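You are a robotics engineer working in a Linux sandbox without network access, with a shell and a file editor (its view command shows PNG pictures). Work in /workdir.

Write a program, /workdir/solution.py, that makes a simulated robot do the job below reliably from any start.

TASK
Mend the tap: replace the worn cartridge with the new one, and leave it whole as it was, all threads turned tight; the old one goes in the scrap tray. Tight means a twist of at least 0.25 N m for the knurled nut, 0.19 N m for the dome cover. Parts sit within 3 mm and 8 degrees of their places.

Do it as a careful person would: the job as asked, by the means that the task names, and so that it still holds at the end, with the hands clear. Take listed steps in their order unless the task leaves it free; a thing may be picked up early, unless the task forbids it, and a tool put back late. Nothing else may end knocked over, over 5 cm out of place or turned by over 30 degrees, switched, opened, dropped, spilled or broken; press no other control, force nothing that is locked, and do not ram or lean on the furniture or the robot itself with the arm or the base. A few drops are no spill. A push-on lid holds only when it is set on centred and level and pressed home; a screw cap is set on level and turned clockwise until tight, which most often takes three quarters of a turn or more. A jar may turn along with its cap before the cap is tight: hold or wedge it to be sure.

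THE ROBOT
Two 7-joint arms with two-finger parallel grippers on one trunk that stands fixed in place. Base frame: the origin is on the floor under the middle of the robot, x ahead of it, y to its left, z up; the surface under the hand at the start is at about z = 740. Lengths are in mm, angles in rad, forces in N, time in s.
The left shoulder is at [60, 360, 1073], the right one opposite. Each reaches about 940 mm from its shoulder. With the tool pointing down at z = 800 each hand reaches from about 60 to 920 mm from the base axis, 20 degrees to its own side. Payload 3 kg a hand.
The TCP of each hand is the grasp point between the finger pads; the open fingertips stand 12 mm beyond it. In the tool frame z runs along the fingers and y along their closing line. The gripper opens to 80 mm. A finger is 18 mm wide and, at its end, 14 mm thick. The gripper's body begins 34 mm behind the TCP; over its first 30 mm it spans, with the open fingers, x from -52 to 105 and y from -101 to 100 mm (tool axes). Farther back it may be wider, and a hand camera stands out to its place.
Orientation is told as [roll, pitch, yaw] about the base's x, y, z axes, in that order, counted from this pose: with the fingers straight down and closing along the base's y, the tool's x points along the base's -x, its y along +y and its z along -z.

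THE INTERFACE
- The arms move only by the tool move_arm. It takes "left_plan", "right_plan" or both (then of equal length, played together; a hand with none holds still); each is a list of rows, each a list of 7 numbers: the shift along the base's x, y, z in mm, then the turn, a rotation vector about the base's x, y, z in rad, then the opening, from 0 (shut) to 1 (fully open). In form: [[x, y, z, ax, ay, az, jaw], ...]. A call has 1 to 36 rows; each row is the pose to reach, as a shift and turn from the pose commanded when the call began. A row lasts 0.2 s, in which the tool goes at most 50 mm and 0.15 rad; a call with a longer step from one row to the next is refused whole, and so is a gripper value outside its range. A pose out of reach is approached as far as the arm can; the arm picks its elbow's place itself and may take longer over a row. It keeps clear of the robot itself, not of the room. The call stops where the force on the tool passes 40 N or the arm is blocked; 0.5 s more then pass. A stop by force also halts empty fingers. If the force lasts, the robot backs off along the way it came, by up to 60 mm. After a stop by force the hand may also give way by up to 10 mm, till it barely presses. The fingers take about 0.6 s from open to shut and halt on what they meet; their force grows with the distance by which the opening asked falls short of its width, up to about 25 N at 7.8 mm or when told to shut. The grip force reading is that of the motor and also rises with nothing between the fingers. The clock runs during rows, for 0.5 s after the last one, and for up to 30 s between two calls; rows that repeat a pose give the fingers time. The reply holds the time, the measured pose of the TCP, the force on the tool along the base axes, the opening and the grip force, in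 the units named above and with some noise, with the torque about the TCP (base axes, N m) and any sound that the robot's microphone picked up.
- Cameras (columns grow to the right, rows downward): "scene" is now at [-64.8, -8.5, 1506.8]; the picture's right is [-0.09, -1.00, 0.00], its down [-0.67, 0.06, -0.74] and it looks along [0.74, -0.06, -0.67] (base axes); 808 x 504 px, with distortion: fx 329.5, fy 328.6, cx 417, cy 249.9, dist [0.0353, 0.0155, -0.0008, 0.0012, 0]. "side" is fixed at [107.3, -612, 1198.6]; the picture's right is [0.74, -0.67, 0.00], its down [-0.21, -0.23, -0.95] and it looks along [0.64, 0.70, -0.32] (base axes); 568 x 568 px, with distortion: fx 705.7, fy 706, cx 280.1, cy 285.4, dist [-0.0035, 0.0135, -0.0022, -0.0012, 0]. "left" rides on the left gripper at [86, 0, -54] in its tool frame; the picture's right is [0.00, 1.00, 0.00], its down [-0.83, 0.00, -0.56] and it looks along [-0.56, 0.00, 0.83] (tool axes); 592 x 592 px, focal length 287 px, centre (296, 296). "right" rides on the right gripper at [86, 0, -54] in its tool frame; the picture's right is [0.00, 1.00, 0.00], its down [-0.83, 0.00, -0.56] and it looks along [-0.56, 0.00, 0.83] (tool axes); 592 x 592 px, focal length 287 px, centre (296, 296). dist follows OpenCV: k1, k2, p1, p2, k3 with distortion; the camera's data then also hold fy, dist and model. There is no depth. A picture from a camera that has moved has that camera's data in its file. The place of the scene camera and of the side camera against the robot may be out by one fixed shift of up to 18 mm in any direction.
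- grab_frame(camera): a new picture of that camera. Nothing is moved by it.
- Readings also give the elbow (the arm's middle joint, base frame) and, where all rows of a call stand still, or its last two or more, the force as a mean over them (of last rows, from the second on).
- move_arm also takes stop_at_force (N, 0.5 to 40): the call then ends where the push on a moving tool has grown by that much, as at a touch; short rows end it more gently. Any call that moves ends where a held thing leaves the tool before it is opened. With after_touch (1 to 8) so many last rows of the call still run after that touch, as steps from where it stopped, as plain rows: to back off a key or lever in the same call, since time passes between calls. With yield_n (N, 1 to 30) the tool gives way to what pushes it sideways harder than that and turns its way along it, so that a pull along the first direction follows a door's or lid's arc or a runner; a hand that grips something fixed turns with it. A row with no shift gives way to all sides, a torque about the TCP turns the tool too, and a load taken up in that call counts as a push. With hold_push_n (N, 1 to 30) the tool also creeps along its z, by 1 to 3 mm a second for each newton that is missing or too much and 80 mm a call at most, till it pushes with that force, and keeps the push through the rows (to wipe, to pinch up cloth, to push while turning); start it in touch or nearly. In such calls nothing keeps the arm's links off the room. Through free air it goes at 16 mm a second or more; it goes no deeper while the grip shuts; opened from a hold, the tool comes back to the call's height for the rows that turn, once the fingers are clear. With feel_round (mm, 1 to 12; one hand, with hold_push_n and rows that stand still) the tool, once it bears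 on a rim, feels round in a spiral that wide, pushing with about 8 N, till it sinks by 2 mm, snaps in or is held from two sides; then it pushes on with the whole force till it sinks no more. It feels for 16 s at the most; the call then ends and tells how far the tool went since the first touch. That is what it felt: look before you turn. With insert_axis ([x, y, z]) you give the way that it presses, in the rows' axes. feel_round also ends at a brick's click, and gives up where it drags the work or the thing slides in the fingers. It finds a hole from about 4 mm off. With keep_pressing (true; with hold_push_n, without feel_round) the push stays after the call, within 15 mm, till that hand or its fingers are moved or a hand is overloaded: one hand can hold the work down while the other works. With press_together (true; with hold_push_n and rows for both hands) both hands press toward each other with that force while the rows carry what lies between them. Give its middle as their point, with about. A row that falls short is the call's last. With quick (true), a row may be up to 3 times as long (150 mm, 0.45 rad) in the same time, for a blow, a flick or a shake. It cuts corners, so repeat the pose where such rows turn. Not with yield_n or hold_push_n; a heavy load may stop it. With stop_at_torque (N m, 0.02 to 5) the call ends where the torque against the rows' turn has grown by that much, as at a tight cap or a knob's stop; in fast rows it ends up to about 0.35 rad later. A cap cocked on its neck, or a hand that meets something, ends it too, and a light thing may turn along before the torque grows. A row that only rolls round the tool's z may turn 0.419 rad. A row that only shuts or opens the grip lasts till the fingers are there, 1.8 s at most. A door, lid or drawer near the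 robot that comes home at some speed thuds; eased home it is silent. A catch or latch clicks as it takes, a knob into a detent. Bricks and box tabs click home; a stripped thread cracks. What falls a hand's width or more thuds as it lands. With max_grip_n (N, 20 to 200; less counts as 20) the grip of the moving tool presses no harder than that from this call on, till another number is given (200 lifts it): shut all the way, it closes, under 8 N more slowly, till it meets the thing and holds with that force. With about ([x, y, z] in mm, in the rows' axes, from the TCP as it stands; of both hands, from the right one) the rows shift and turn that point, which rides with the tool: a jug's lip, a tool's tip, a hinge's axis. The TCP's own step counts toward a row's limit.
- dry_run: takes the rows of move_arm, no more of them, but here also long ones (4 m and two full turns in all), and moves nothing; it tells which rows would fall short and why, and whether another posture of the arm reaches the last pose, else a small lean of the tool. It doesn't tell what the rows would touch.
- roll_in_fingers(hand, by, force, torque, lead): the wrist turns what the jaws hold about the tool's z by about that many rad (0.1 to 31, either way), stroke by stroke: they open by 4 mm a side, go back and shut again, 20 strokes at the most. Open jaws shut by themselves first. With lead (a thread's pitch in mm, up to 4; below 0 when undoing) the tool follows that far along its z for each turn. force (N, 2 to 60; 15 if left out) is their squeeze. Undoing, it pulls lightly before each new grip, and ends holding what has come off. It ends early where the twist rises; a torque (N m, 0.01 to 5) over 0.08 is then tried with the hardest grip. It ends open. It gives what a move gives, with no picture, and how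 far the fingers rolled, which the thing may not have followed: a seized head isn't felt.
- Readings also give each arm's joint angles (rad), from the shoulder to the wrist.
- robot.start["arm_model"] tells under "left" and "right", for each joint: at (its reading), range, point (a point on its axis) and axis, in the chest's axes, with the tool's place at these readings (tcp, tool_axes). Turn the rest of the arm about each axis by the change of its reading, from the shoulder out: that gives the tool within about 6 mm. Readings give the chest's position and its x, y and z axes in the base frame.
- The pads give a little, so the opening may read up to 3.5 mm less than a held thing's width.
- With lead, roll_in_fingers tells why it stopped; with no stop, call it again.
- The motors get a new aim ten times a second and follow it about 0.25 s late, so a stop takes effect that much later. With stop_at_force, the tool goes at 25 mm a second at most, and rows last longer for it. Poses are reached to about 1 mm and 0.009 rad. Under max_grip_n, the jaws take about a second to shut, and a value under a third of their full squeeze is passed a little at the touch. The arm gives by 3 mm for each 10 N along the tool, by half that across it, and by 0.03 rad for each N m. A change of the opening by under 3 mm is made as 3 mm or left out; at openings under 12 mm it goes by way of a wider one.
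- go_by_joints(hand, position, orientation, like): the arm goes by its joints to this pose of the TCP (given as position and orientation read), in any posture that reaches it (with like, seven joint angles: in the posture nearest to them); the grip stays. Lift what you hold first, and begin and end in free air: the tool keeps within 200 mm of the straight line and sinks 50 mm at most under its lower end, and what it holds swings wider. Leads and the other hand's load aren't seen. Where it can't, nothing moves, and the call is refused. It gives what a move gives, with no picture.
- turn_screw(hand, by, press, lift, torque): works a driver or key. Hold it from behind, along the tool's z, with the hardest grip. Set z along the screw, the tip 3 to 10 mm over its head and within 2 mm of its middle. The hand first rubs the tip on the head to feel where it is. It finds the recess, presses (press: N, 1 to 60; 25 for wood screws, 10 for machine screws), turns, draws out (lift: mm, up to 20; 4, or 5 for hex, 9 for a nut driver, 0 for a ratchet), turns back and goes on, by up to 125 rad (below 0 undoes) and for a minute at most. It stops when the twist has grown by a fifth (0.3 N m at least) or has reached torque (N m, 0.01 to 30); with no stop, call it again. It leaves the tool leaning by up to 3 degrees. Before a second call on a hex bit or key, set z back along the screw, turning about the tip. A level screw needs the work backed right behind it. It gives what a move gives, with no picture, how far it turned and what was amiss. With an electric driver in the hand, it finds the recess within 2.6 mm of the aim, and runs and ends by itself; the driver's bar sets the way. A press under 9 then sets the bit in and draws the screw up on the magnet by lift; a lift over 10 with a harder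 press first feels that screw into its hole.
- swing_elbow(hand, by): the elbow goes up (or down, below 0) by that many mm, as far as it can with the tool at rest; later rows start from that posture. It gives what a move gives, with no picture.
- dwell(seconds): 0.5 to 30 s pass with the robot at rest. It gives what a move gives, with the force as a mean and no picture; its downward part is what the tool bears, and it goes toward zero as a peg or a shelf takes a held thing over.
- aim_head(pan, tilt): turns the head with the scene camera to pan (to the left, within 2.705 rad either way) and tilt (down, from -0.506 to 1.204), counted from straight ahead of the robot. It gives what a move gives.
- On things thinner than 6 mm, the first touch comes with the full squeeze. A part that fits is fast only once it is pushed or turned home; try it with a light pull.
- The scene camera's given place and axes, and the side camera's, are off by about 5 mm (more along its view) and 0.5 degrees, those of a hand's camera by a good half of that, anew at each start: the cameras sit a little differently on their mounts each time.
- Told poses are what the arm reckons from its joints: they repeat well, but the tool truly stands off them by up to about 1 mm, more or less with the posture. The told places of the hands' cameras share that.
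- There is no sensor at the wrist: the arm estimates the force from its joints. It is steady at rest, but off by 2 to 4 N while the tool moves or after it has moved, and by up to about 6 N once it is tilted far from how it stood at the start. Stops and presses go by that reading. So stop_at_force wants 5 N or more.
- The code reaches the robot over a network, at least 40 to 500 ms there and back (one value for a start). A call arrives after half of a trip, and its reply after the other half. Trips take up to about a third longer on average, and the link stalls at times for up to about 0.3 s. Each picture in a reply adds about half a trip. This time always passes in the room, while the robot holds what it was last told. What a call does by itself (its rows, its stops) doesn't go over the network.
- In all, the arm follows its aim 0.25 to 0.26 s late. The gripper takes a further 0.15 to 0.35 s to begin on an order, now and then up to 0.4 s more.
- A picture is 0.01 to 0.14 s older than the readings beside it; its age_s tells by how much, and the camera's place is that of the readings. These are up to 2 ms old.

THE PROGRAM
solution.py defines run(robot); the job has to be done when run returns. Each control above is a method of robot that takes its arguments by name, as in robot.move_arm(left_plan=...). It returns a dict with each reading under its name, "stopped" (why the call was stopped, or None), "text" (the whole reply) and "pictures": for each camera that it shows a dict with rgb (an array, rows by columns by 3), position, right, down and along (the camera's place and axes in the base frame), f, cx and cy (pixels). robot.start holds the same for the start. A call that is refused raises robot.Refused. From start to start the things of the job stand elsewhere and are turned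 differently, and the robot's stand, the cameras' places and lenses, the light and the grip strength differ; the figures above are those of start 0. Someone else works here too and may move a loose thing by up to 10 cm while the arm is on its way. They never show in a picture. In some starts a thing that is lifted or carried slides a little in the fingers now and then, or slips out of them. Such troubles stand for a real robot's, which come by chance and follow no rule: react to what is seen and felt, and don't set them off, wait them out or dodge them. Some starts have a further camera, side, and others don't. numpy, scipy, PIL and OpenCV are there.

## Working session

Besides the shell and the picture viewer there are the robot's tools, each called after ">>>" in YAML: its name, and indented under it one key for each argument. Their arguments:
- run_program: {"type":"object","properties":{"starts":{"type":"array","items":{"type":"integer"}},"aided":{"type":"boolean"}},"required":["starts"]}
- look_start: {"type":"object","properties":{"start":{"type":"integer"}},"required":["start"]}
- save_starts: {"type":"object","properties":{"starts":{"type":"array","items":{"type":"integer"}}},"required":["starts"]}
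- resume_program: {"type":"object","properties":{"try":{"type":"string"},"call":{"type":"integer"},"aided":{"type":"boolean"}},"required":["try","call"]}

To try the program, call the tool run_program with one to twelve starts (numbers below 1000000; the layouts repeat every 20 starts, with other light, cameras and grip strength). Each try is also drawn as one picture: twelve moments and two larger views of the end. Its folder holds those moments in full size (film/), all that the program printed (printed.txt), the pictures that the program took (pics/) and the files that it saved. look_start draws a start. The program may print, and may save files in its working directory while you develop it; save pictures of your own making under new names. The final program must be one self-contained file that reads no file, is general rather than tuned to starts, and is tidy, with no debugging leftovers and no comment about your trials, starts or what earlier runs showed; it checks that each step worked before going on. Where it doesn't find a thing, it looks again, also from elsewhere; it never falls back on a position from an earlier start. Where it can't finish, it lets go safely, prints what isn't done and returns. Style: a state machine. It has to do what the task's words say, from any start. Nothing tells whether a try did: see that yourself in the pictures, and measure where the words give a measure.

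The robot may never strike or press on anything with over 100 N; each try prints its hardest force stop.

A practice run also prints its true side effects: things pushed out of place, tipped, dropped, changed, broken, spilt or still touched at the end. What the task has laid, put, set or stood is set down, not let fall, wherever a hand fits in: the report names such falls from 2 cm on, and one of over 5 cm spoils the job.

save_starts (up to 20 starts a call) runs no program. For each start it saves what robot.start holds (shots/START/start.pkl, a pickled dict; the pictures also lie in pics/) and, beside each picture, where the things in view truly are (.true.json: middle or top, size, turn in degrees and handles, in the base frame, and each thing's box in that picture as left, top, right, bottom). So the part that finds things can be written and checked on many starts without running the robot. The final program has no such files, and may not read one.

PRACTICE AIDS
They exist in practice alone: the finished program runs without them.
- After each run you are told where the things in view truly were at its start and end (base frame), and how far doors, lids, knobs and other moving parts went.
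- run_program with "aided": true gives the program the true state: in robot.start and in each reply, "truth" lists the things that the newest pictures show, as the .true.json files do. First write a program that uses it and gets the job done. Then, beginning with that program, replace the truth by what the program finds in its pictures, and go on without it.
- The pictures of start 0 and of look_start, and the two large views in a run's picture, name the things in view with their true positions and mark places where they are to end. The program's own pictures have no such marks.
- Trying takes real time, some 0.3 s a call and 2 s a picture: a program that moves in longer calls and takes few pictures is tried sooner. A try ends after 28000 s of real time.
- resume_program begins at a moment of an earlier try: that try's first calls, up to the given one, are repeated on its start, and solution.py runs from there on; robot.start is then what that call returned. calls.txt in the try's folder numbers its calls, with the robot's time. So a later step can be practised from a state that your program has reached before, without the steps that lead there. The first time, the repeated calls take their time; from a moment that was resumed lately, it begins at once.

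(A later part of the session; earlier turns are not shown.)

```bash
cd /workdir; sed -n 1,520p src/p4_job.py
```

```text
# ------------------------------------------------------------------- the job

class State(Enum):
    FIND_TAP = auto()
    MEASURE = auto()
    FIND_KIT = auto()
    CHOOSE = auto()
    TAKE_OFF = auto()
    HAND_OVER = auto()
    PUT_DOWN = auto()
    CHECK_PLACE = auto()
    PICK_UP = auto()
    SEAT = auto()
    FASTEN = auto()
    RECOVER = auto()
    GIVE_UP = auto()
    WITHDRAW = auto()
    END = auto()


MENDED = [NEW, NUT, DOME, LEVER]
TRAVEL_HEIGHT = 200.0       # of the TCP above the board: the fingers clear the lever
MOST_LEAN = 0.85            # of a hand that works on the board
MEETING_PLACES = lattice((130,), (-120, 120), (235,))       # for two hands, in the tap's frame
TOPPLED = pitched(np.pi / 2)        # the attitude that a fallen part is taken to have till it is seen
STROKE = 2.4                # one turn of the wrist on a thread
TWIST_MARGIN = 1.4          # a measured twist has to be so many times what is asked for
FAILURES_ALLOWED = 5        # of one step with one part
STEPS_ALLOWED = 150


class Job:
    def __init__(self, robot):
        self.robot = robot
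        self.arms = [Arm(robot, 'left'), Arm(robot, 'right')]
        self.board = TABLE_HEIGHT + BOARD_THICKNESS
        self.measured = False                       # the board's height has been felt
        self.tap = self.tray = None
        self.stack = [WORN, NUT, DOME, LEVER]       # what is on the tap, from the bottom up
        self.loose = {}                             # where the other parts were last known to be
        self.tight = {NUT, DOME}                    # whose threads are turned tight
        self.fastened = set()                       # put back and seen to be home
        self.scrapped = False
        self.part = None                            # the part being worked on
        self.held = None                            # its pose in the hand, while it is held
        self.spot = None                            # where it is to be put down; None for the tray
        self.astray = False                         # it has not yet been seen in a proper place
        self.proud = 0.0                            # how high it stands if it fell back on the tap
        self.slipped = False
        self.stance, self.bad_stances = None, []    # that of this step, and those that led to trouble

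    def run(self, state=State.FIND_TAP):
        failures, steps = Counter(), 0
        while state is not State.END:
            steps, self.stance = steps + 1, None
            try:
                state = getattr(self, state.name.lower())()
            except (Trouble, self.robot.Refused) as trouble:
                print(f'{state.name}: {trouble}')
                self.slipped |= isinstance(trouble, Slip)
                if self.stance and not self.slipped:
                    self.bad_stances.append(self.stance)
                failures[state, self.part] += 1
                if state in (State.GIVE_UP, State.WITHDRAW):
                    state = State.END
                else:
                    state = State.RECOVER if failures[state, self.part] <= FAILURES_ALLOWED else State.GIVE_UP
            if state is State.CHOOSE and steps > STEPS_ALLOWED:
                state = State.GIVE_UP
        self.report()

    def report(self):
        missing = [f'the {part.name} is not fast in its place' for part in MENDED if part not in self.fastened]
        if not self.scrapped:
            missing.append('the worn cartridge is not in the scrap tray')
        print('Not done: ' + '; '.join(missing) + '.' if missing else 'The tap is mended.')

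    # ---- the lie of the land

    def in_tray(self, points):
        return (abs(self.tray.inward(points)[..., :2]) < TRAY.edges[:, :2].max(0)).all(-1)

    def ground(self, points):
        """These points, set on what lies under them: block, tray, board or table."""
        x, y, _ = self.tap.inward(points).T
        height = np.select([(abs(x - 15) < 70) & (abs(y) < 100),
                            self.in_tray(points) if self.tray else False,
                            (abs(x - 70) < 160) & (abs(y) < 440)],
                           [BLOCK_HEIGHT, TRAY_FLOOR, 0.0], -BOARD_THICKNESS)
        return points * [1, 1, 0] + np.multiply.outer(self.board + height, UP)

    def obstacles(self, without=None):
        """Points all over what a hand could run into."""
        clouds = [self.tap.outward(np.vstack([tap_shape(self.stack).cloud, SURROUNDINGS]))]
        if self.tray:
            clouds.append(self.tray.outward(TRAY.cloud))
        clouds += [pose.outward(part.whole.cloud) for part, pose in self.loose.items() if part is not without]
        return np.vstack(clouds)

    def seat_pose(self, part):
        return self.tap.along(part.seat)

    def stands_on_board(self, pose):
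        return pose.tilt < 0.01 and abs(pose.position[2] - self.board) < 2

    # ---- moving about

    @property
    def travel_height(self):
        hanging = -self.held.outward(self.part.whole.cloud)[:, 2].min() if self.held else 0.0
        return self.board + max(TRAVEL_HEIGHT, hanging + 165)

    def rise(self):
        arm = self.arm
        if arm.aim.position[2] < self.travel_height:
            arm.go(at_height(arm.aim.position, self.travel_height), step=25)

    def travel(self, point, yaw, opening=None):
        """Up, across and down to an upright pose at or above the travel height."""
        self.rise()
        if np.hypot(self.arm.lean, self.arm.cant) > 0.5:
            self.arm.go(lean=0.0, cant=0.0)
        self.arm.go(at_height(point, max(point[2], self.travel_height)), yaw, lean=0.0, cant=0.0, opening=opening)
        if self.held:
            self.check_grip()

    def hover(self, stance, above, opening=None):
        """Bring the hand over a stance, tilted as it will be there."""
        tilt = dict(lean=stance.lean, cant=stance.cant)
        point = stance.point + above * stance.way_out / stance.way_out[2]
        self.travel(point, stance.yaw, opening)
        if np.hypot(stance.lean, stance.cant) > 0.2:
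            self.arm.go(**tilt)
        self.arm.go(point, step=25, **tilt)

    def feel_down(self, point, step, force):
        """Lower the TCP toward a point; True if the hand comes to stand on something first."""
        for _ in range(4):
            if not self.arm.move(point, step=step, stop_at_force=force):
                return False
            if self.is_blocked():
                break
        return True

    def is_blocked(self):
        """After a stop by force: whether the hand really stands on something."""
        arm = self.arm
        height = arm.pose.position[2]
        arm.shift(-2.5, step=1.5)
        blocked = arm.pose.position[2] > height - 1.0
        arm.shift(2.5 if blocked else 0.0)
        return blocked

    def rest_place(self, arm):
        return np.array([400.0, arm.shoulder[1] * 1.35, self.board + 340])

    def park(self):
        """Take the empty hand to its resting place, and the arm to an easy posture."""
        self.travel(self.rest_place(self.arm), 0.0)
        if self.arm.upper_arm_roll > 0.6:
            self.arm.untwist()

    def use(self, arm):
        """Make this the working arm; the other one goes out of its way."""
        for other in self.arms:
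            if other is not arm and apart(other.aim.position, self.rest_place(other)) > 10:
                self.arm = other
                self.park()
        self.arm = arm

    def nearest_arm(self, point):
        return min(self.arms, key=lambda arm: arm.stretch(point))

    def best_stance(self, options, opening, floor):
        """Of these pairs of a cost and a stance over a floor, the best that has room and is in reach."""
        arm, ranked = self.arm, []
        obstacles = self.obstacles(self.part)
        obstacles = obstacles[obstacles[:, 2] > floor + 2]
        for cost, stance in options:
            stance.yaw = arm.wrist_yaw(stance.yaw, stance.point)
            axes, way_out = stance.axes, stance.way_out
            room = min(clearance(obstacles, Pose(stance.point + out * way_out + above * UP, axes), opening)
                       for out, above in ((0, 0), (30, 0), (40, 25), (40, 60), (40, 110)))
            if room > 3:
                cost += 60 * sum(apart(stance.point, other.point) < 30 and abs(stance.yaw - other.yaw) < 0.6
                                 for other in self.bad_stances)
                ranked.append((cost + 4 * abs(stance.yaw - 0.5 * arm.easy_yaw(stance.point)) - min(room, 25),
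                               stance))
        ranked.sort(key=lambda entry: entry[0])
        self.stance = next((stance for _, stance in ranked[:80] if arm.can_reach(stance, self.travel_height)), None)
        return self.stance

    # ---- looking

    def look_down(self, point, ahead=CAMERA_BEHIND, higher=0.0, yaw=None):
        """A view of a point from above, with the TCP `ahead` of it (86 puts the camera right over it)."""
        arm, obstacles = self.arm, self.obstacles()
        height = self.travel_height + higher
        wanted = arm.yaw if yaw is None else yaw
        options = []
        for turn in span(np.pi, 0.3):
            option = arm.wrist_yaw(wanted + turn, point)
            place = at_height(point, height) + ahead * heading(option)
            beyond = max(0.0, arm.stretch(place) - EASY_REACH + 10)
            place = place + beyond * at_height(arm.shoulder - place, 0) / arm.stretch(place)
            if clearance(obstacles, Pose(place, hand_axes(option)), FULL_OPENING) > 8:
                options.append((abs(option - wanted) + beyond / 10, Stance(place, option)))
        for _, stance in sorted(options, key=lambda entry: entry[0]):
            if arm.can_reach(stance, height):
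                self.travel(stance.point, stance.yaw)
                return arm.look() if arm.board_tint.any() else self.white_balanced(self.tap.position)
        raise OutOfSight('no place to look from is in reach')

    def white_balanced(self, near):
        """A view in which the board beside this point sets the camera's idea of colours."""
        view = self.arm.look()
        tint = view.usual_tint(near + lattice(np.arange(-200, 60, 10), span(420, 10)))
        self.arm.board_tint = self.arm.board_tint + tint
        view.tint -= tint
        return view

    def look_at_tap(self, yaw=None):
        """Bring the tap's pose up to date, and return the view."""
        for _ in range(3):
            view = self.look_down(self.tap.position, 70, yaw=yaw)
            pose = track_tap(view, self.stack, self.tap)
            if pose:
                self.tap = Pose(at_height(pose.position, self.board), pose.axes)
                return view
            found = find_tap(self.look_down(self.tap.position, 0, 100), self.stack, self.tap.position, 150)
            if found and found[0][0] > 0.4:
                self.tap = Pose(at_height(found[1].position, self.board), found[1].axes)
        raise Trouble('the tap does not look as it should')

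    def reach_for(self, point):
        """With an empty hand, get ready to look at this point: with the other arm if it is too far."""
        if self.held:
            return
        if self.arm.stretch(point) > EASY_REACH + 60:
            self.use(self.nearest_arm(point))
        if not self.arm.calibrated:
            self.fit_camera(*self.views_round_tap(), 0.3)
        if self.arm.upper_arm_roll > 1.25:
            self.park()

    def look_for(self, part, point, ahead, higher=0.0, yaw=None):
        """A view of a point in which the other loose parts are blotted out."""
        view = self.look_down(point, ahead, higher, yaw)
        for other, pose in self.loose.items():
            if other is not part:
                view.pass_over(pose.outward(other.whole.cloud))
        return view

    def search_points(self, last):
        """Where to look for a thing: its last place, then all over the board."""
        points = self.tap.outward(np.vstack([lattice((70,), (-110, 110, -330, 330)),
                                             lattice((-20, 190), (-150, 150))]))
        if last is None:
            return list(points)
        return [last.position] + sorted(points, key=lambda point: apart(point, last.position))

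    def behind_tap(self, view, points):
        """Whether the camera's lines of sight to these points pass through the tap."""
        shares = np.linspace(0, 1, 40)[:, None, None]
        probes = self.tap.inward(points + shares * (view.camera.position - points))
        return ((np.hypot(probes[..., 0], probes[..., 1]) < 28) & (probes[..., 2] < 150)).any(0)

    def locate(self, part):
        """Find a loose part, and measure its pose."""
        pose = next(filter(None, self.sightings(part, self.loose.get(part))), None)
        if pose is None:
            raise Trouble(f'the {part.name} is not to be found')
        self.loose[part] = pose
        return pose

    def sightings(self, part, last):
        """Tries at finding a loose part, the likeliest first; each gives its pose or None."""
        stood = last is None or last.tilt < 0.3
        if last and apart(last.position, self.tap.position) < 90:
            yield self.measure_on_tap(part)
        if last:
            with suppress(OutOfSight):
                yield self.measure_at(part, last.along(part.middle).position, stood)
        leads, tried = [], []
        for point in self.search_points(last):
            with suppress(OutOfSight):
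                self.reach_for(point)
                view = self.look_for(part, point, 0, 40)
                ground = self.ground(point + lattice(span(188, 4), span(188, 4)))
                leads += find_resting(view, part, ground[~self.behind_tap(view, ground)])
            for _ in range(2):
                middle = best_lead(leads, tried)
                if middle is not None:
                    tried.append(middle)
                    with suppress(OutOfSight):
                        yield self.measure_at(part, middle, stood)

    def measure_at(self, part, middle, stood):
        """The pose of a part with its middle near this point, or None.  `stood` tells that it is likely upright."""
        pose = stood and self.measure_standing(part, middle)
        if pose:
            return pose
        pose = find_askew(self.two_views(part, middle), part, middle, 15)
        if pose and pose.tilt < 0.25:
            return self.measure_standing(part, pose.position) or pose
        return pose

    def measure_standing(self, part, point):
        """The pose of a part that stands upright near this point, measured from straight above; or None."""
        for _ in range(3):
            self.reach_for(point)
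            view = self.look_for(part, point, CAMERA_BEHIND)
            pose = find_standing(view, part, self.ground(point), 120)
            if pose is None or self.behind_tap(view, pose.position[None])[0]:
                break
            point = pose.position
            if apart(point, view.camera.position) < 14 and abs(self.ground(point) - point)[2] < 2:
                return pose
        return None

    def two_views(self, part, point):
        """Views of a point from two sides, both clear of the tap."""
        self.reach_for(point)
        toward_tap = np.arctan2(*(self.tap.position - point)[1::-1])
        yaw = toward_tap if 20 < apart(point, self.tap.position) < 200 else self.arm.easy_yaw(point)
        return [self.look_for(part, point, 20, yaw=yaw + turn) for turn in (-1.1, 1.1)]

    def measure_on_tap(self, part):
        """The pose of a part that has fallen back on to the tap, squarely or not; or None."""
        views = self.two_views(part, self.tap.position)
        pose = part is not LEVER and find_seated(views, part, self.stack, self.tap)
        if pose:
            return pose
        pose = find_askew(views, part, self.seat_pose(part).along(part.middle + 27).position, 27)
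        return None if pose and self.is_seated(part, pose) else pose

    def is_seated(self, part, pose):
        """Whether a part at this pose sits on the tap as it would just before it is fastened."""
        x, y, z = self.seat_pose(part).inward(pose.position)
        return part is not LEVER and np.hypot(x, y) < 4 and z < 12 and pose.tilt < 0.15

    def locate_tray(self):
        for point in self.search_points(self.tray):
            for _ in range(2):
                self.reach_for(point)
                pose = find_tray(self.look_down(point, 20, 30), at_height(point, self.board), 250)
                if pose is None:
                    break
                self.tray, seen_at = pose, point
                point = pose.position
                if apart(point, seen_at) < 120:
                    return
        raise Trouble('the scrap tray is not to be found')

    def free_spots(self, arms):
        """Places for the part on the board that these arms reach, the best first."""
        taken = cKDTree(self.obstacles(self.part)[:, :2])
        busy = self.tray.position if self.tray else self.tap.position
        wanted = HANDLE_LENGTH + 10 if self.part is LEVER else 68
        ranked = []
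        for place in lattice(np.arange(0, 190, 20), span(380, 20)):
            point = self.tap.outward(place)
            room, stretch = taken.query(point[:2])[0], max(arm.stretch(point) for arm in arms)
            if room > 58 and stretch < EASY_REACH - 20 and not (self.tray and self.in_tray(point)):
                ranked.append((apart(point, self.tap.position) - 0.3 * apart(point, busy) + 0.5 * stretch
                               + 1.5 * max(0, 460 - min(arm.stretch(point) for arm in arms))
                               + 8 * max(0, wanted - room) + 150 * (abs(place[1]) < 170)
                               + 2 * max(0, place[0] - 160), point))
        return [point for _, point in sorted(ranked, key=lambda entry: entry[0])]

    def free_spot(self, arms):
        """The best of those places that is seen to be bare."""
        view = None
        for point in self.free_spots(arms):
            patch = point + np.vstack([ring(radius, 0, 24)[:, :3] for radius in (8, 20, 32, 44)])
            if not (view and apart(point, view.camera.position) < 170
                    and view.shows(view.project(patch), 5).all()):
                view = self.look_down(point, 20, 20)
            if view.made_of('beige', patch).mean() > 0.97:
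                return point
        raise Trouble('there is no free place on the board')

    # ---- states: getting to know the place

    def find_tap(self):
        for view in self.first_views():
            centre = np.array([600.0, 0.0, self.board])
            view.tint -= view.usual_tint(centre + lattice(span(200, 10), span(450, 10)))
            guess = find_tap(view, self.stack, centre, 380)
            if guess is None or guess[0][0] < 0.3:
                continue
            self.use(self.nearest_arm(guess[1].position))
            self.travel(at_height(guess[1].position, self.board + 310), 0.0, FULL_OPENING)
            found = find_tap(self.white_balanced(guess[1].position), self.stack, guess[1].position, 150)
            if found and found[0][0] > 0.45:
                self.tap = found[1]
                return State.MEASURE
        raise Trouble('the tap is not to be found')

    def first_views(self):
        """Views to search for the tap in: from where the cameras are, then from over the table."""
        for arm in self.arms:
            yield arm.look()
        yield View(self.robot.grab_frame(camera='scene')['pictures']['scene'], False)
        for point in lattice((620, 480), (150, -150, 400, -400), (self.board + 380,)):
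            self.use(self.nearest_arm(point))
            self.travel(point, 0.0, FULL_OPENING)
            yield self.arm.look()

    def views_round_tap(self):
        """Views of the tap from all round, and its rough pose."""
        arm = self.arm
        middle = arm.easy_yaw(self.tap.position)
        self.look_down(self.tap.position, 0, 110, yaw=middle)
        views = [self.white_balanced(self.tap.position)]
        found = find_tap(views[0], self.stack, self.tap.position, 120)
        if not found or found[0][0] < 0.4:
            raise Trouble('the tap does not look as it should')
        over = at_height(found[1].position, self.board + 230)
        over += max(0.0, arm.stretch(over) - 720) * unit(at_height(arm.shoulder - over, 0))
        for yaw in middle + np.array([1.8, 0.6, -0.6, -1.8]):
            self.travel(over + 40 * heading(yaw), yaw)
            views.append(arm.look())
        return views, Pose(at_height(found[1].position, self.board), found[1].axes)

    def fit_camera(self, views, rough, height_spread):
        """Find how the working arm's camera sits on its hand, and the tap's pose with it."""
        shape = tap_shape(self.stack)
        mount, pose = calibrate(views, shape, rough, height_spread)
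        if np.median([match(view, shape, pose)[0] for view in views]) < 0.5:
            raise Trouble('the views of the tap do not agree')
        self.arm.mount, self.arm.calibrated, self.tap = mount, True, pose

    def measure(self):
        """Calibrate the camera on the tap, and feel how high the board is."""
        views, rough = self.views_round_tap()
        self.fit_camera(views, rough, 10)
        self.board = self.tap.position[2]
        spot = self.free_spot([self.arm]) + FINGERTIP * UP
        stance = self.best_stance([(0, Stance(spot, yaw)) for yaw in span(np.pi, 0.2)], 0, self.board)
        if stance is None:
            raise Trouble('there is no room to feel for the board')
        self.hover(stance, 14, opening=0)
        if not self.feel_down(spot - 12 * UP, 1.0, 6):
            raise Trouble('the board is not where it seemed to be')
        self.board = self.arm.pose.position[2] - FINGERTIP
        self.arm.shift(30, opening=FULL_OPENING)
        self.fit_camera(views, Pose(at_height(self.tap.position, self.board), self.tap.axes), 0.3)
        self.measured = True
        return State.FIND_KIT

    def find_kit(self):
        self.locate(NEW)
        self.locate_tray()
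        return State.CHOOSE

    def choose(self):
        """Decide which part is next."""
        if self.astray:
            return State.CHECK_PLACE
        if WORN in self.stack:
            self.part = self.stack[-1]
            return State.TAKE_OFF
        if self.stack and self.stack[-1] not in self.fastened:
            self.part = self.stack[-1]
            return State.FASTEN
        if not self.scrapped or len(self.stack) < len(MENDED):
            self.part = MENDED[len(self.stack)] if self.scrapped else WORN
            return State.PICK_UP
        return State.WITHDRAW

    def stretch_to_goal(self, arm):
        return arm.stretch(self.tray_point(arm) if self.part is WORN else self.tap.position)

    def reaches_goal(self, arm):
        return self.stretch_to_goal(arm) < EASY_REACH

    def choose_arm(self, start):
        """Take the arm for the part at this point.  True if it also reaches where the part is to go."""
        able = [arm for arm in self.arms if self.reaches_goal(arm) and arm.stretch(start) < EASY_REACH]
        self.use(min(able, default=self.nearest_arm(start),
                     key=lambda arm: max(arm.stretch(start), self.stretch_to_goal(arm)) - 30 * arm.calibrated))
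        self.reach_for(start)
        return bool(able)

    def tray_point(self, arm):
        """A place on the tray's floor: its middle, or a little nearer where that is far from this arm."""
        middle = self.tray.position
        nearer = np.clip(arm.stretch(middle) - EASY_REACH + 30, 0, 20)
        return self.ground(middle + nearer * unit(at_height(arm.shoulder - middle, 0)))

    def choose_spot(self, one_arm):
        """Where the part is to be put down: the tray, a place aside, or one for the other arm to go on from."""
        if not one_arm:
            return self.free_spot(self.arms)
        return None if self.part is WORN else self.free_spot([self.arm])

    # ---- holding

    @property
    def foot(self):
        """The middle of the held part's foot."""
        return self.arm.pose.outward(self.held.position)

    @property
    def holds_foot(self):
        """Whether the held part is the wrong way round in the hand."""
        return self.held.tilt > np.pi / 2 + 0.3

    def grip(self, **options):
        """Shut the fingers on the part."""
        self.arm.set_fingers(0, **options)
        if abs(self.arm.opening - self.part.width + 0.5) > 3.5:
            self.let_go()
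            raise Trouble(f'the fingers did not close on the {self.part.name}')

    def let_go(self):
        self.arm.set_fingers(max(self.part.width, self.arm.opening) + 12)
```

```bash
cd /workdir; sed -n 520,1030p src/p4_job.py
```

```text
        self.arm.set_fingers(max(self.part.width, self.arm.opening) + 12)
        self.held = None

    def check_grip(self):
        thinnest = 2 * min(outer for _, outer, _, _ in self.part.shape.solids)
        if self.arm.opening < thinnest - 5:
            raise Slip(f'the {self.part.name} is no longer in the fingers')

    def look_at_held(self):
        """Measure how the part sits in the fingers; True if it sits well enough to be fitted."""
        self.check_grip()
        pose = find_held(self.arm.look(), self.part, self.arm.pose, self.held)
        if pose is None:
            return False
        self.held = pose
        x, _, z = pose.along(self.part.grip).position
        return pose.tilt < 0.06 and abs(x) < 5 and -5 < z < 2.5

    def lower_round(self, point):
        """Bring the open fingers down round the part, with the TCP to this point."""
        if self.feel_down(point, 4, 10):
            raise Trouble(f'something is in the way of the fingers at the {self.part.name}')

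    def lower_round_seated(self, yaw, higher=0.0):
        """Bring the open fingers down round the part on the tap."""
        part = self.part
        point = self.seat_pose(part).along(part.grip + higher).position
        top = self.board + max(seated.seat + seated.height for seated in self.stack)
        self.hover(Stance(point, yaw), top + FINGERTIP + 6 - point[2], part.width + 16)
        self.lower_round(point)

    def lift(self, pose):
        """Lift the gripped part from this pose till it is clear.  If it sticks, it is left there."""
        arm, part, start = self.arm, self.part, self.arm.aim.position
        self.held, self.astray = pose.seen_from(arm.pose), True
        rise = 12.0
        if apart(pose.position, self.tap.position) < 45:
            top = self.board + max([COLLAR_HEIGHT] + [below.seat + below.height for below in self.stack])
            rise = max(rise, top + 6 - pose.outward(part.shape.cloud)[:, 2].min())
        if all(arm.move(start + rise * UP, step=5, stop_at_force=11) for _ in range(3)):
            self.feel_down(start, 2, 8)
            self.let_go()
            self.loose[part] = pose
            raise Trouble(f'the {part.name} sticks')
        self.loose.pop(part, None)

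    # ---- states: taking the tap apart

    def take_off(self):
        part = self.part
        self.spot = self.choose_spot(self.choose_arm(self.tap.position))
        arm = self.arm
        if part is LEVER:
            yaw = arm.wrist_yaw(self.tap.yaw + 0.7 * arm.outer_side, self.tap.position)
        else:
            yaw = arm.easy_yaw(self.tap.position) - (STROKE / 2 if part.turns else arm.wrist_middle)
        self.look_at_tap(yaw)
        self.lower_round_seated(yaw, 0.0 if part in self.tight else PITCH * part.turns + self.proud)
        self.fastened.discard(part)
        if part is LEVER:
            arm.go(lean=-0.35)
            with self.block_held_down():
                self.pull_off()
        elif part.turns:
            self.unscrew()
        else:
            self.grip(max_grip_n=200)
        self.stack.pop()
        self.proud = 0.0
        self.lift(Pose(arm.pose.position - part.grip * UP, self.tap.axes))
        self.look_at_held()
        return State.PUT_DOWN

    @contextmanager
    def block_held_down(self):
        """Meanwhile the other hand presses on a corner of the block, if it reaches there."""
        helper, = (arm for arm in self.arms if arm is not self.arm)
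        side = -helper.outer_side
        corner = self.tap.outward([70, 85 * side, BLOCK_HEIGHT + FINGERTIP])
        outward = 150 * side * self.tap.axes[:, 1]
        yaw = helper.wrist_yaw(self.tap.yaw - side * np.pi / 2, corner)
        way = [corner + outward + 130 * UP, corner + outward + 45 * UP, corner + 45 * UP, corner + 4 * UP]
        if not helper.can_reach(Stance(corner, yaw), way[2][2]):
            yield
            return
        come = []
        try:
            for point in way:
                come.append(point)
                helper.go(point, yaw, opening=0)
            helper.move(corner - 8 * UP, step=1.2)
            yield
        finally:
            for point in come[-2::-1]:
                helper.move(point)
            helper.move(self.rest_place(helper), 0.0, opening=FULL_OPENING)

    def pull_off(self):
        """Pull the lever straight up, harder step by step, till it lets go of the stem."""
        arm = self.arm
        self.grip(max_grip_n=200)
        height, force = arm.pose.position[2], arm.push
        for _ in range(8):
            arm.shift(2.5, step=1.5)
            if arm.heard('pop') or (arm.pose.position[2] > height + 5 and arm.push > force - 5):
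                return
            if arm.pose.position[2] > height + 5:
                break
        arm.move(at_height(arm.aim.position, height), step=1.5)
        self.let_go()
        raise Trouble('the lever does not come off')

    def unscrew(self):
        """Turn the part left stroke by stroke, pulling lightly, till it comes off its thread."""
        arm, part = self.arm, self.part
        lowest = self.seat_pose(part).along(part.grip).position
        first_yaw, climb = arm.yaw, PITCH * STROKE / (2 * np.pi)
        for _ in range(3 * part.turns + 6):
            self.grip(max_grip_n=200)
            start, height = arm.aim.position, arm.pose.position[2]
            if part in self.tight:
                self.tight.discard(part)
                arm.shift(climb, yaw=first_yaw + STROKE, turn=0.2)
            else:
                arm.shift(3.0)
                stopped = arm.shift(climb, yaw=first_yaw + STROKE, turn=0.4, stop_at_torque=0.5)
                if stopped or arm.pose.position[2] > height + 2.0:
                    if not arm.shift(6, step=2, stop_at_force=8) and arm.pose.position[2] > height + 6:
                        return
            risen = start[2] - lowest[2] + climb * (arm.yaw - first_yaw) / STROKE
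            arm.move(lowest + min(risen, PITCH * part.turns) * UP)
            self.let_go()
            arm.move(yaw=first_yaw, turn=0.4)
        raise Trouble(f'the {part.name} does not come off its thread')

    # ---- states: moving loose parts

    def touch_point(self, ground, axes):
        """Where the TCP is when a hand with these axes has the held part standing on this point."""
        part = Pose(np.zeros(3), axes).times(self.held)
        lowest = part.outward(self.part.whole.cloud)[:, 2].min()
        return ground - at_height(part.along(self.part.waist).position, lowest)

    def landings(self, ground):
        """(cost, stance) of the ways to set the held part down here: the squarer on one end, the better."""
        axis = self.held.axes[:, 2] * (-1 if self.holds_foot else 1)
        pitch = np.arctan2(axis[0], axis[2])
        most = np.clip(-pitch, -MOST_LEAN, MOST_LEAN)
        taken, load = cKDTree(self.obstacles(self.part)[:, :2]), self.held.outward(self.part.whole.cloud)
        for lean in np.linspace(0, most, 1 + round(abs(most) / 0.05)):
            for yaw in span(np.pi, 0.2):
                axes = hand_axes(yaw, lean)
                point = self.touch_point(ground, axes)
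                room = taken.query(Pose(point, axes).outward(load)[:, :2])[0].min()
                if room > 10 and (lean == 0 or point[2] - ground[2] > hand_depth(axes, 0) + 0.5):
                    yield 300 * abs(lean + pitch) - min(room, 50), Stance(point, yaw, lean)

    def put_down(self):
        arm, part = self.arm, self.part
        if self.spot is None:
            self.locate_tray()
        ground = self.tray_point(arm) if self.spot is None else self.spot
        stance = self.best_stance(self.landings(ground), part.width + 12, ground[2])
        if stance is None:
            raise Trouble(f'there is no room to put the {part.name} down')
        self.hover(stance, 45)
        self.look_at_held()
        touch = self.touch_point(ground, arm.aim.axes)
        arm.go(at_height(touch, arm.aim.position[2]))
        if not self.feel_down(touch + 6 * UP, 3, 8):
            self.feel_down(touch - 8 * UP, 1.2, 6)
        self.check_grip()
        if arm.pose.position[2] > touch[2] + 8:
            raise Trouble(f'something is in the way under the {part.name}')
        self.loose[part] = arm.pose.times(self.held)
        self.let_go()
        self.rise()
        return State.CHECK_PLACE

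    def check_place(self):
        """See where a part has come to rest that was put down or has slipped."""
        part = self.part
        if part is WORN and apart(self.loose[part].position, self.tray.position) < 150:
            self.locate_tray()
        pose = self.locate(part)
        middle = pose.along(part.waist).position
        if self.is_seated(part, pose):
            del self.loose[part]
            self.stack.append(part)
            self.proud = pose.position[2] - self.seat_pose(part).position[2] - PITCH * part.turns
        elif part is WORN and self.in_tray(middle) and middle[2] < self.board + 55:
            self.scrapped = True
        elif not self.stands_on_board(pose):
            return State.PICK_UP
        self.astray = False
        return State.CHOOSE

    def grips(self, pose, opening, floor):
        """(cost, stance) of the ways to take a part across its waist: the more along its axis, the better."""
        part = self.part
        level = np.arctan2(pose.axes[2, 1], pose.axes[2, 0])
        for spin, angle, _ in lattice(level + span(np.pi, np.pi / 16)[1:], span(np.pi, np.pi / 22)[1:]):
            axes, from_foot = pose.axes @ turned(spin) @ pitched(angle), abs(angle) > np.pi / 2
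            if axes[2, 2] < np.cos(MOST_LEAN + 0.02):
                continue
            point = pose.along(2 * part.waist - part.grip if from_foot else part.grip).position
            point += 3 * abs(np.sin(angle)) * axes[:, 2]
            point[2] = max(point[2], floor + hand_depth(axes, opening) + 1.4)
            if (np.linalg.norm(point - pose.along(part.waist).position) < 12.5
                    and self.clear_of_handle(Pose(point, axes).seen_from(pose))):
                off_axis = np.pi - abs(angle) + 0.4 if from_foot else abs(angle)
                yield 100 * off_axis + 60 * abs(axes[2, 1]), Stance.of(Pose(point, axes))

    def clear_of_handle(self, hand):
        """Whether the fingers can shut at this pose in the part's frame without meeting a handle."""
        return self.part is not LEVER or clearance(HANDLE, hand, LEVER.width) > 2

    def fitting_grips(self, pose):
        """The upright grips on a standing part from which the wrist can turn it the right way for the tap."""
        yaws = pose.yaw + (span(0.6, 0.3) if self.part is LEVER else span(np.pi, 0.2))
        easy = self.arm.easy_yaw(self.tap.position)
        return [(0, Stance(pose.along(self.part.grip).position, yaw)) for yaw in yaws
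                if not self.part.key
                or abs(wrapped(yaw + self.tap.yaw - pose.yaw - easy)) < self.arm.wrist_play - 0.1]

    def pick_up(self):
        """Take a loose part: to fit it if it can go straight to the tap, else to put it somewhere better."""
        part = self.part
        pose = self.loose[part] if self.astray else self.locate(part)
        finder, opening, stance = self.arm, part.width + 20, None
        one_arm = self.choose_arm(pose.position)
        if self.arm is not finder:
            pose = self.locate(part)
        heights = pose.outward(part.whole.cloud)[:, 2]
        floor = max(heights.min(), self.ground(pose.along(part.waist).position)[2])
        if one_arm and part is not WORN and not self.astray and self.stands_on_board(pose):
            stance = self.best_stance(self.fitting_grips(pose), opening, self.board)
        to_fit = stance is not None
        self.spot = pose.position if to_fit else self.choose_spot(one_arm)
        stance = stance or self.best_stance(self.grips(pose, opening, floor), opening, floor)
        if stance is None:
            raise Trouble(f'there is no room for the hand at the {part.name}')
        self.hover(stance, heights.max() + FINGERTIP + 9 - stance.point[2], opening)
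        seen = recheck(self.arm.look(), part.shape_at(pose), pose)
        if seen is None:
            raise Trouble(f'the {part.name} is no longer where it was')
        moved = at_height(seen.position - pose.position, 0)
        self.arm.go(self.arm.aim.position + moved)
        self.lower_round(stance.point + moved)
        self.grip(max_grip_n=200)
        self.lift(seen)
        if self.look_at_held() and to_fit:
            return State.SEAT
        return State.HAND_OVER if self.holds_foot else State.PUT_DOWN

    def meeting(self, giver, taker):
        """Stances of two hands that face each other, the taker's with its usual grip on the held part."""
        part, offer = self.part, self.held.inverse()
        fingers = offer.outward(hand_cloud(part.width + 12))
        takes = [Pose(part.grip * UP, turned(spin)) for spin in span(np.pi, np.pi / 12)[1:]]
        middle = min(self.tap.outward(MEETING_PLACES), key=lambda point: abs(point[1]))
        level = Rotation.from_rotvec([-taker.outer_side * np.pi / 2, 0, 0]).as_matrix()
        obstacles, ranked = self.obstacles(part), []
        for take in filter(self.clear_of_handle, takes):
            room = clearance(fingers, take, part.width + 16)
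            for roll in span(np.pi, np.pi / 6)[1:] if room > 4 else ():
                poses = [Pose(middle, level @ turned(roll)).times(hand) for hand in (offer, take)]
                if all(clearance(obstacles, pose, FULL_OPENING) > 15 for pose in poses):
                    stances = [Stance.of(pose) for pose in poses]
                    for arm, stance in zip((giver, taker), stances):
                        stance.yaw = arm.wrist_yaw(stance.yaw, middle)
                    ranked.append((sum((stance.yaw + 0.4 * arm.outer_side) ** 2
                                       for arm, stance in zip((giver, taker), stances)) - room / 3, stances))
        for _, (offered, taken) in sorted(ranked, key=lambda entry: entry[0])[:30]:
            if giver.can_reach(offered, middle[2]) and taker.can_reach(taken, middle[2]):
                return offered, taken
        return None

    def hand_over(self):
        """Turn a part the right way up: the other hand takes it from its top."""
        giver, part = self.arm, self.part
        taker, = (arm for arm in self.arms if arm is not giver)
        self.rise()
        stances = self.meeting(giver, taker)
        if stances is None:
            return State.PUT_DOWN
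        offered, taken = stances
        self.travel(offered.point, offered.yaw)
        giver.go(lean=offered.lean, cant=offered.cant)
        self.check_grip()
        taker.go(taken.point + 170 * taken.axes[:, 2], taken.yaw, opening=part.width + 16)
        try:
            taker.go(lean=taken.lean, cant=taken.cant)
            taker.go(taken.point + 45 * taken.axes[:, 2], step=20)
            if all(taker.move(taken.point, step=4, stop_at_force=10) for _ in range(2)):
                raise Trouble(f'the other hand does not get round the {part.name}')
            taker.set_fingers(0, max_grip_n=200)
            if abs(taker.opening - part.width) > 4:
                taker.set_fingers(part.width + 16)
                raise Trouble(f'the other hand has not got the {part.name}')
            held = giver.pose.times(self.held).seen_from(taker.pose)
            self.let_go()
            self.arm, self.held = taker, held
        finally:
            self.back_off(giver if self.arm is taker else taker)
            self.arm.go(lean=0.0, cant=0.0)
        self.look_at_held()
        self.spot = self.choose_spot(self.reaches_goal(taker))
        return State.PUT_DOWN

    def back_off(self, arm):
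        """Draw an empty hand back along its fingers, and take it to its resting place."""
        arm.move(arm.aim.along(60).position, step=8)
        arm.move(arm.aim.along(110).position)
        arm.move(lean=0.0, cant=0.0)
        arm.move(self.rest_place(arm), 0.0)
        arm.untwist()

    # ---- states: putting the tap together

    def fitting_yaw(self):
        arm = self.arm
        if self.part.key:
            return arm.wrist_yaw(self.tap.yaw - self.held.yaw, self.tap.position)
        return arm.easy_yaw(self.tap.position) + STROKE / 2

    def seat(self):
        """Lower the held part into its place on the tap."""
        arm, part = self.arm, self.part
        entry = self.board + (NEW.seat + NEW.height if self.stack else COLLAR_HEIGHT)
        home = self.board + part.seat + PITCH * part.turns + (1 if part is LEVER else 0)
        for _ in range(3):
            self.look_at_tap(self.fitting_yaw())
            self.travel(self.tap.position, self.fitting_yaw())
            arm.go(at_height(self.tap.position, entry + 8 - self.held.position[2]), step=15)
            if not self.look_at_held():
                raise Trouble(f'the {part.name} has slid in the fingers')
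            self.centre_over_tap(entry + 2.5)
            if self.sink(home):
                self.stack.append(part)
                self.astray = False
                return State.FASTEN
            arm.move(at_height(arm.aim.position, entry + 8 - self.held.position[2]), step=5)
        raise Trouble(f'the {part.name} does not go into its place')

    def centre_over_tap(self, height):
        arm = self.arm
        yaw = self.fitting_yaw()
        arm.move(at_height(self.tap.position, height) - hand_axes(yaw) @ self.held.position, yaw, step=3)
        for _ in range(3):
            miss = at_height(self.tap.position - self.foot, 0)
            if np.linalg.norm(miss) < 0.4:
                break
            arm.move(arm.aim.position + 0.5 * miss)

    def sink(self, home):
        """Lower the part till its foot is at this height, feeling for the way where it catches."""
        arm = self.arm
        for attempt in range(4):
            arm.shift(home - 2.5 - self.foot[2], step=1.5, stop_at_force=8)
            self.check_grip()
            if self.foot[2] < home + 1.8:
                return True
            if attempt < 3 and self.is_blocked():
                arm.feel_in(3)
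        return False

    def fasten(self):
        part, caught = self.part, True
        if part.turns:
            self.screw_on()
        elif part is LEVER:
            caught = self.press_home()
        else:
            self.let_go()
        self.rise()
        if not (caught and self.sits_home(part)):
            print(f'The {part.name} is not home; it comes off again.')
            return State.TAKE_OFF
        self.fastened.add(part)
        self.proud = 0.0
        return State.CHOOSE

    def sits_home(self, part):
        """Whether the part is seen at the height and the yaw of its place."""
        view = self.look_at_tap()
        wanted = self.seat_pose(part)
        seen = refine([view], part.whole, wanted, [0.3, 0.3, 3, 0, 0, 0.1 * bool(part.key)])
        edges, _ = match(view, part.whole, seen)
        return (edges > 0.35 and abs(seen.position[2] - wanted.position[2]) < (5.5 if part is NEW else 2.0)
                and abs(wrapped(seen.yaw - wanted.yaw)) < 0.09)

    def released_twist(self):
        """Let go, and tell the twist that the fingers had on the part."""
        holding = self.arm.twist
        self.let_go()
        return holding - self.arm.twist

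    def screw_on(self):
        """Run the part down its thread, then turn it tight."""
        arm, part = self.arm, self.part
        first_yaw = arm.easy_yaw(self.tap.position) + STROKE / 2
        lowest = self.tap.position + (part.seat + part.grip) * UP
        if not self.held:
            self.look_at_tap(first_yaw)
            self.lower_round_seated(first_yaw, 2.0)
            self.grip()
        left, snug = arm.pose.position[2] - lowest[2], False
        for _ in range(3 * part.turns + 10):
            if snug:
                twist = self.tighten()
                if twist > TWIST_MARGIN * part.tight:
                    print(f'The {part.name} is tight at {twist:.2f} N m.')
                    self.tight.add(part)
                    return
                snug = twist > 0.12
            else:
                snug = self.run_down()
                left -= PITCH * (first_yaw - arm.yaw) / (2 * np.pi)
            arm.move(lowest + max(left, 0.5) * UP, arm.yaw if snug else first_yaw, turn=0.4)
            self.grip(max_grip_n=200 if snug else 20)
        self.let_go()
        raise Trouble(f'the {part.name} does not get tight')

    def run_down(self):
        """One stroke to the right with a light grip; True if the thread seems to be at its end."""
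        arm = self.arm
        arm.shift(-1.5, max_grip_n=20)
        stopped = arm.shift(-PITCH * STROKE / (2 * np.pi), yaw=arm.yaw - STROKE, turn=0.3, stop_at_torque=0.35)
        return self.released_twist() > 0.15 or bool(stopped)

    def tighten(self):
        """Turn on by small steps, pressing down so that the tap stays put.  Returns the twist."""
        arm = self.arm
        arm.shift(-2.0)
        idle = arm.twist
        for _ in range(4):
            arm.move(yaw=arm.yaw - 0.02)
            if arm.twist - idle > 2 * self.part.tight:
                break
        return self.released_twist()

    def press_home(self):
        """Press the lever on to the stem with the shut fingertips; True if it is heard to snap."""
        arm = self.arm
        snapped = bool(self.held) and arm.heard('snap')
        if self.held:
            self.let_go()
        if snapped:
            return True
        top = self.tap.position + (LEVER.seat + 28 + FINGERTIP) * UP
        self.travel(top, arm.yaw, 0)
        arm.go(top + 3 * UP, step=10)
        for _ in range(14):
            stopped = arm.shift(-2, step=1, rest=1)
            snapped = arm.heard('snap', 'click')
            if snapped or stopped:
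                break
        arm.move(top + 20 * UP, step=8)
        return snapped

    # ---- states: mishaps and ending

    def free_hand(self):
        """Open the fingers unless they carry a part, and rise."""
        arm = self.arm
        arm.adopt_pose()
        if self.held and self.slipped and self.part not in self.stack:
            self.loose[self.part] = Pose(self.ground(self.foot) + 18 * UP, TOPPLED).along(-self.part.middle)
        if self.slipped or self.part in self.stack:
            self.held = None
        self.slipped = False
        if not self.held and arm.opening_asked == 0:
            arm.set_fingers(arm.opening + 14)
        self.rise()

    def recover(self):
        self.free_hand()
        if not self.measured:
            return State.FIND_TAP
        if self.held:
            self.spot = self.free_spot([self.arm])
            return State.PUT_DOWN
        return State.CHOOSE if self.tray else State.FIND_KIT

    def give_up(self):
        """Set down what the hand still carries."""
        self.free_hand()
        if self.held:
            ground = next(iter(self.free_spots([self.arm])), self.ground(self.foot))
            self.travel(ground, self.arm.wrist_yaw(self.arm.yaw, ground))
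            self.feel_down(self.touch_point(ground, self.arm.aim.axes) - 8 * UP, 2, 8)
            self.let_go()
        return State.WITHDRAW

    def withdraw(self):
        self.use(self.arm)
        self.travel(self.rest_place(self.arm), 0.0, FULL_OPENING)
        return State.END


def run(robot):
    Job(robot).run()
```

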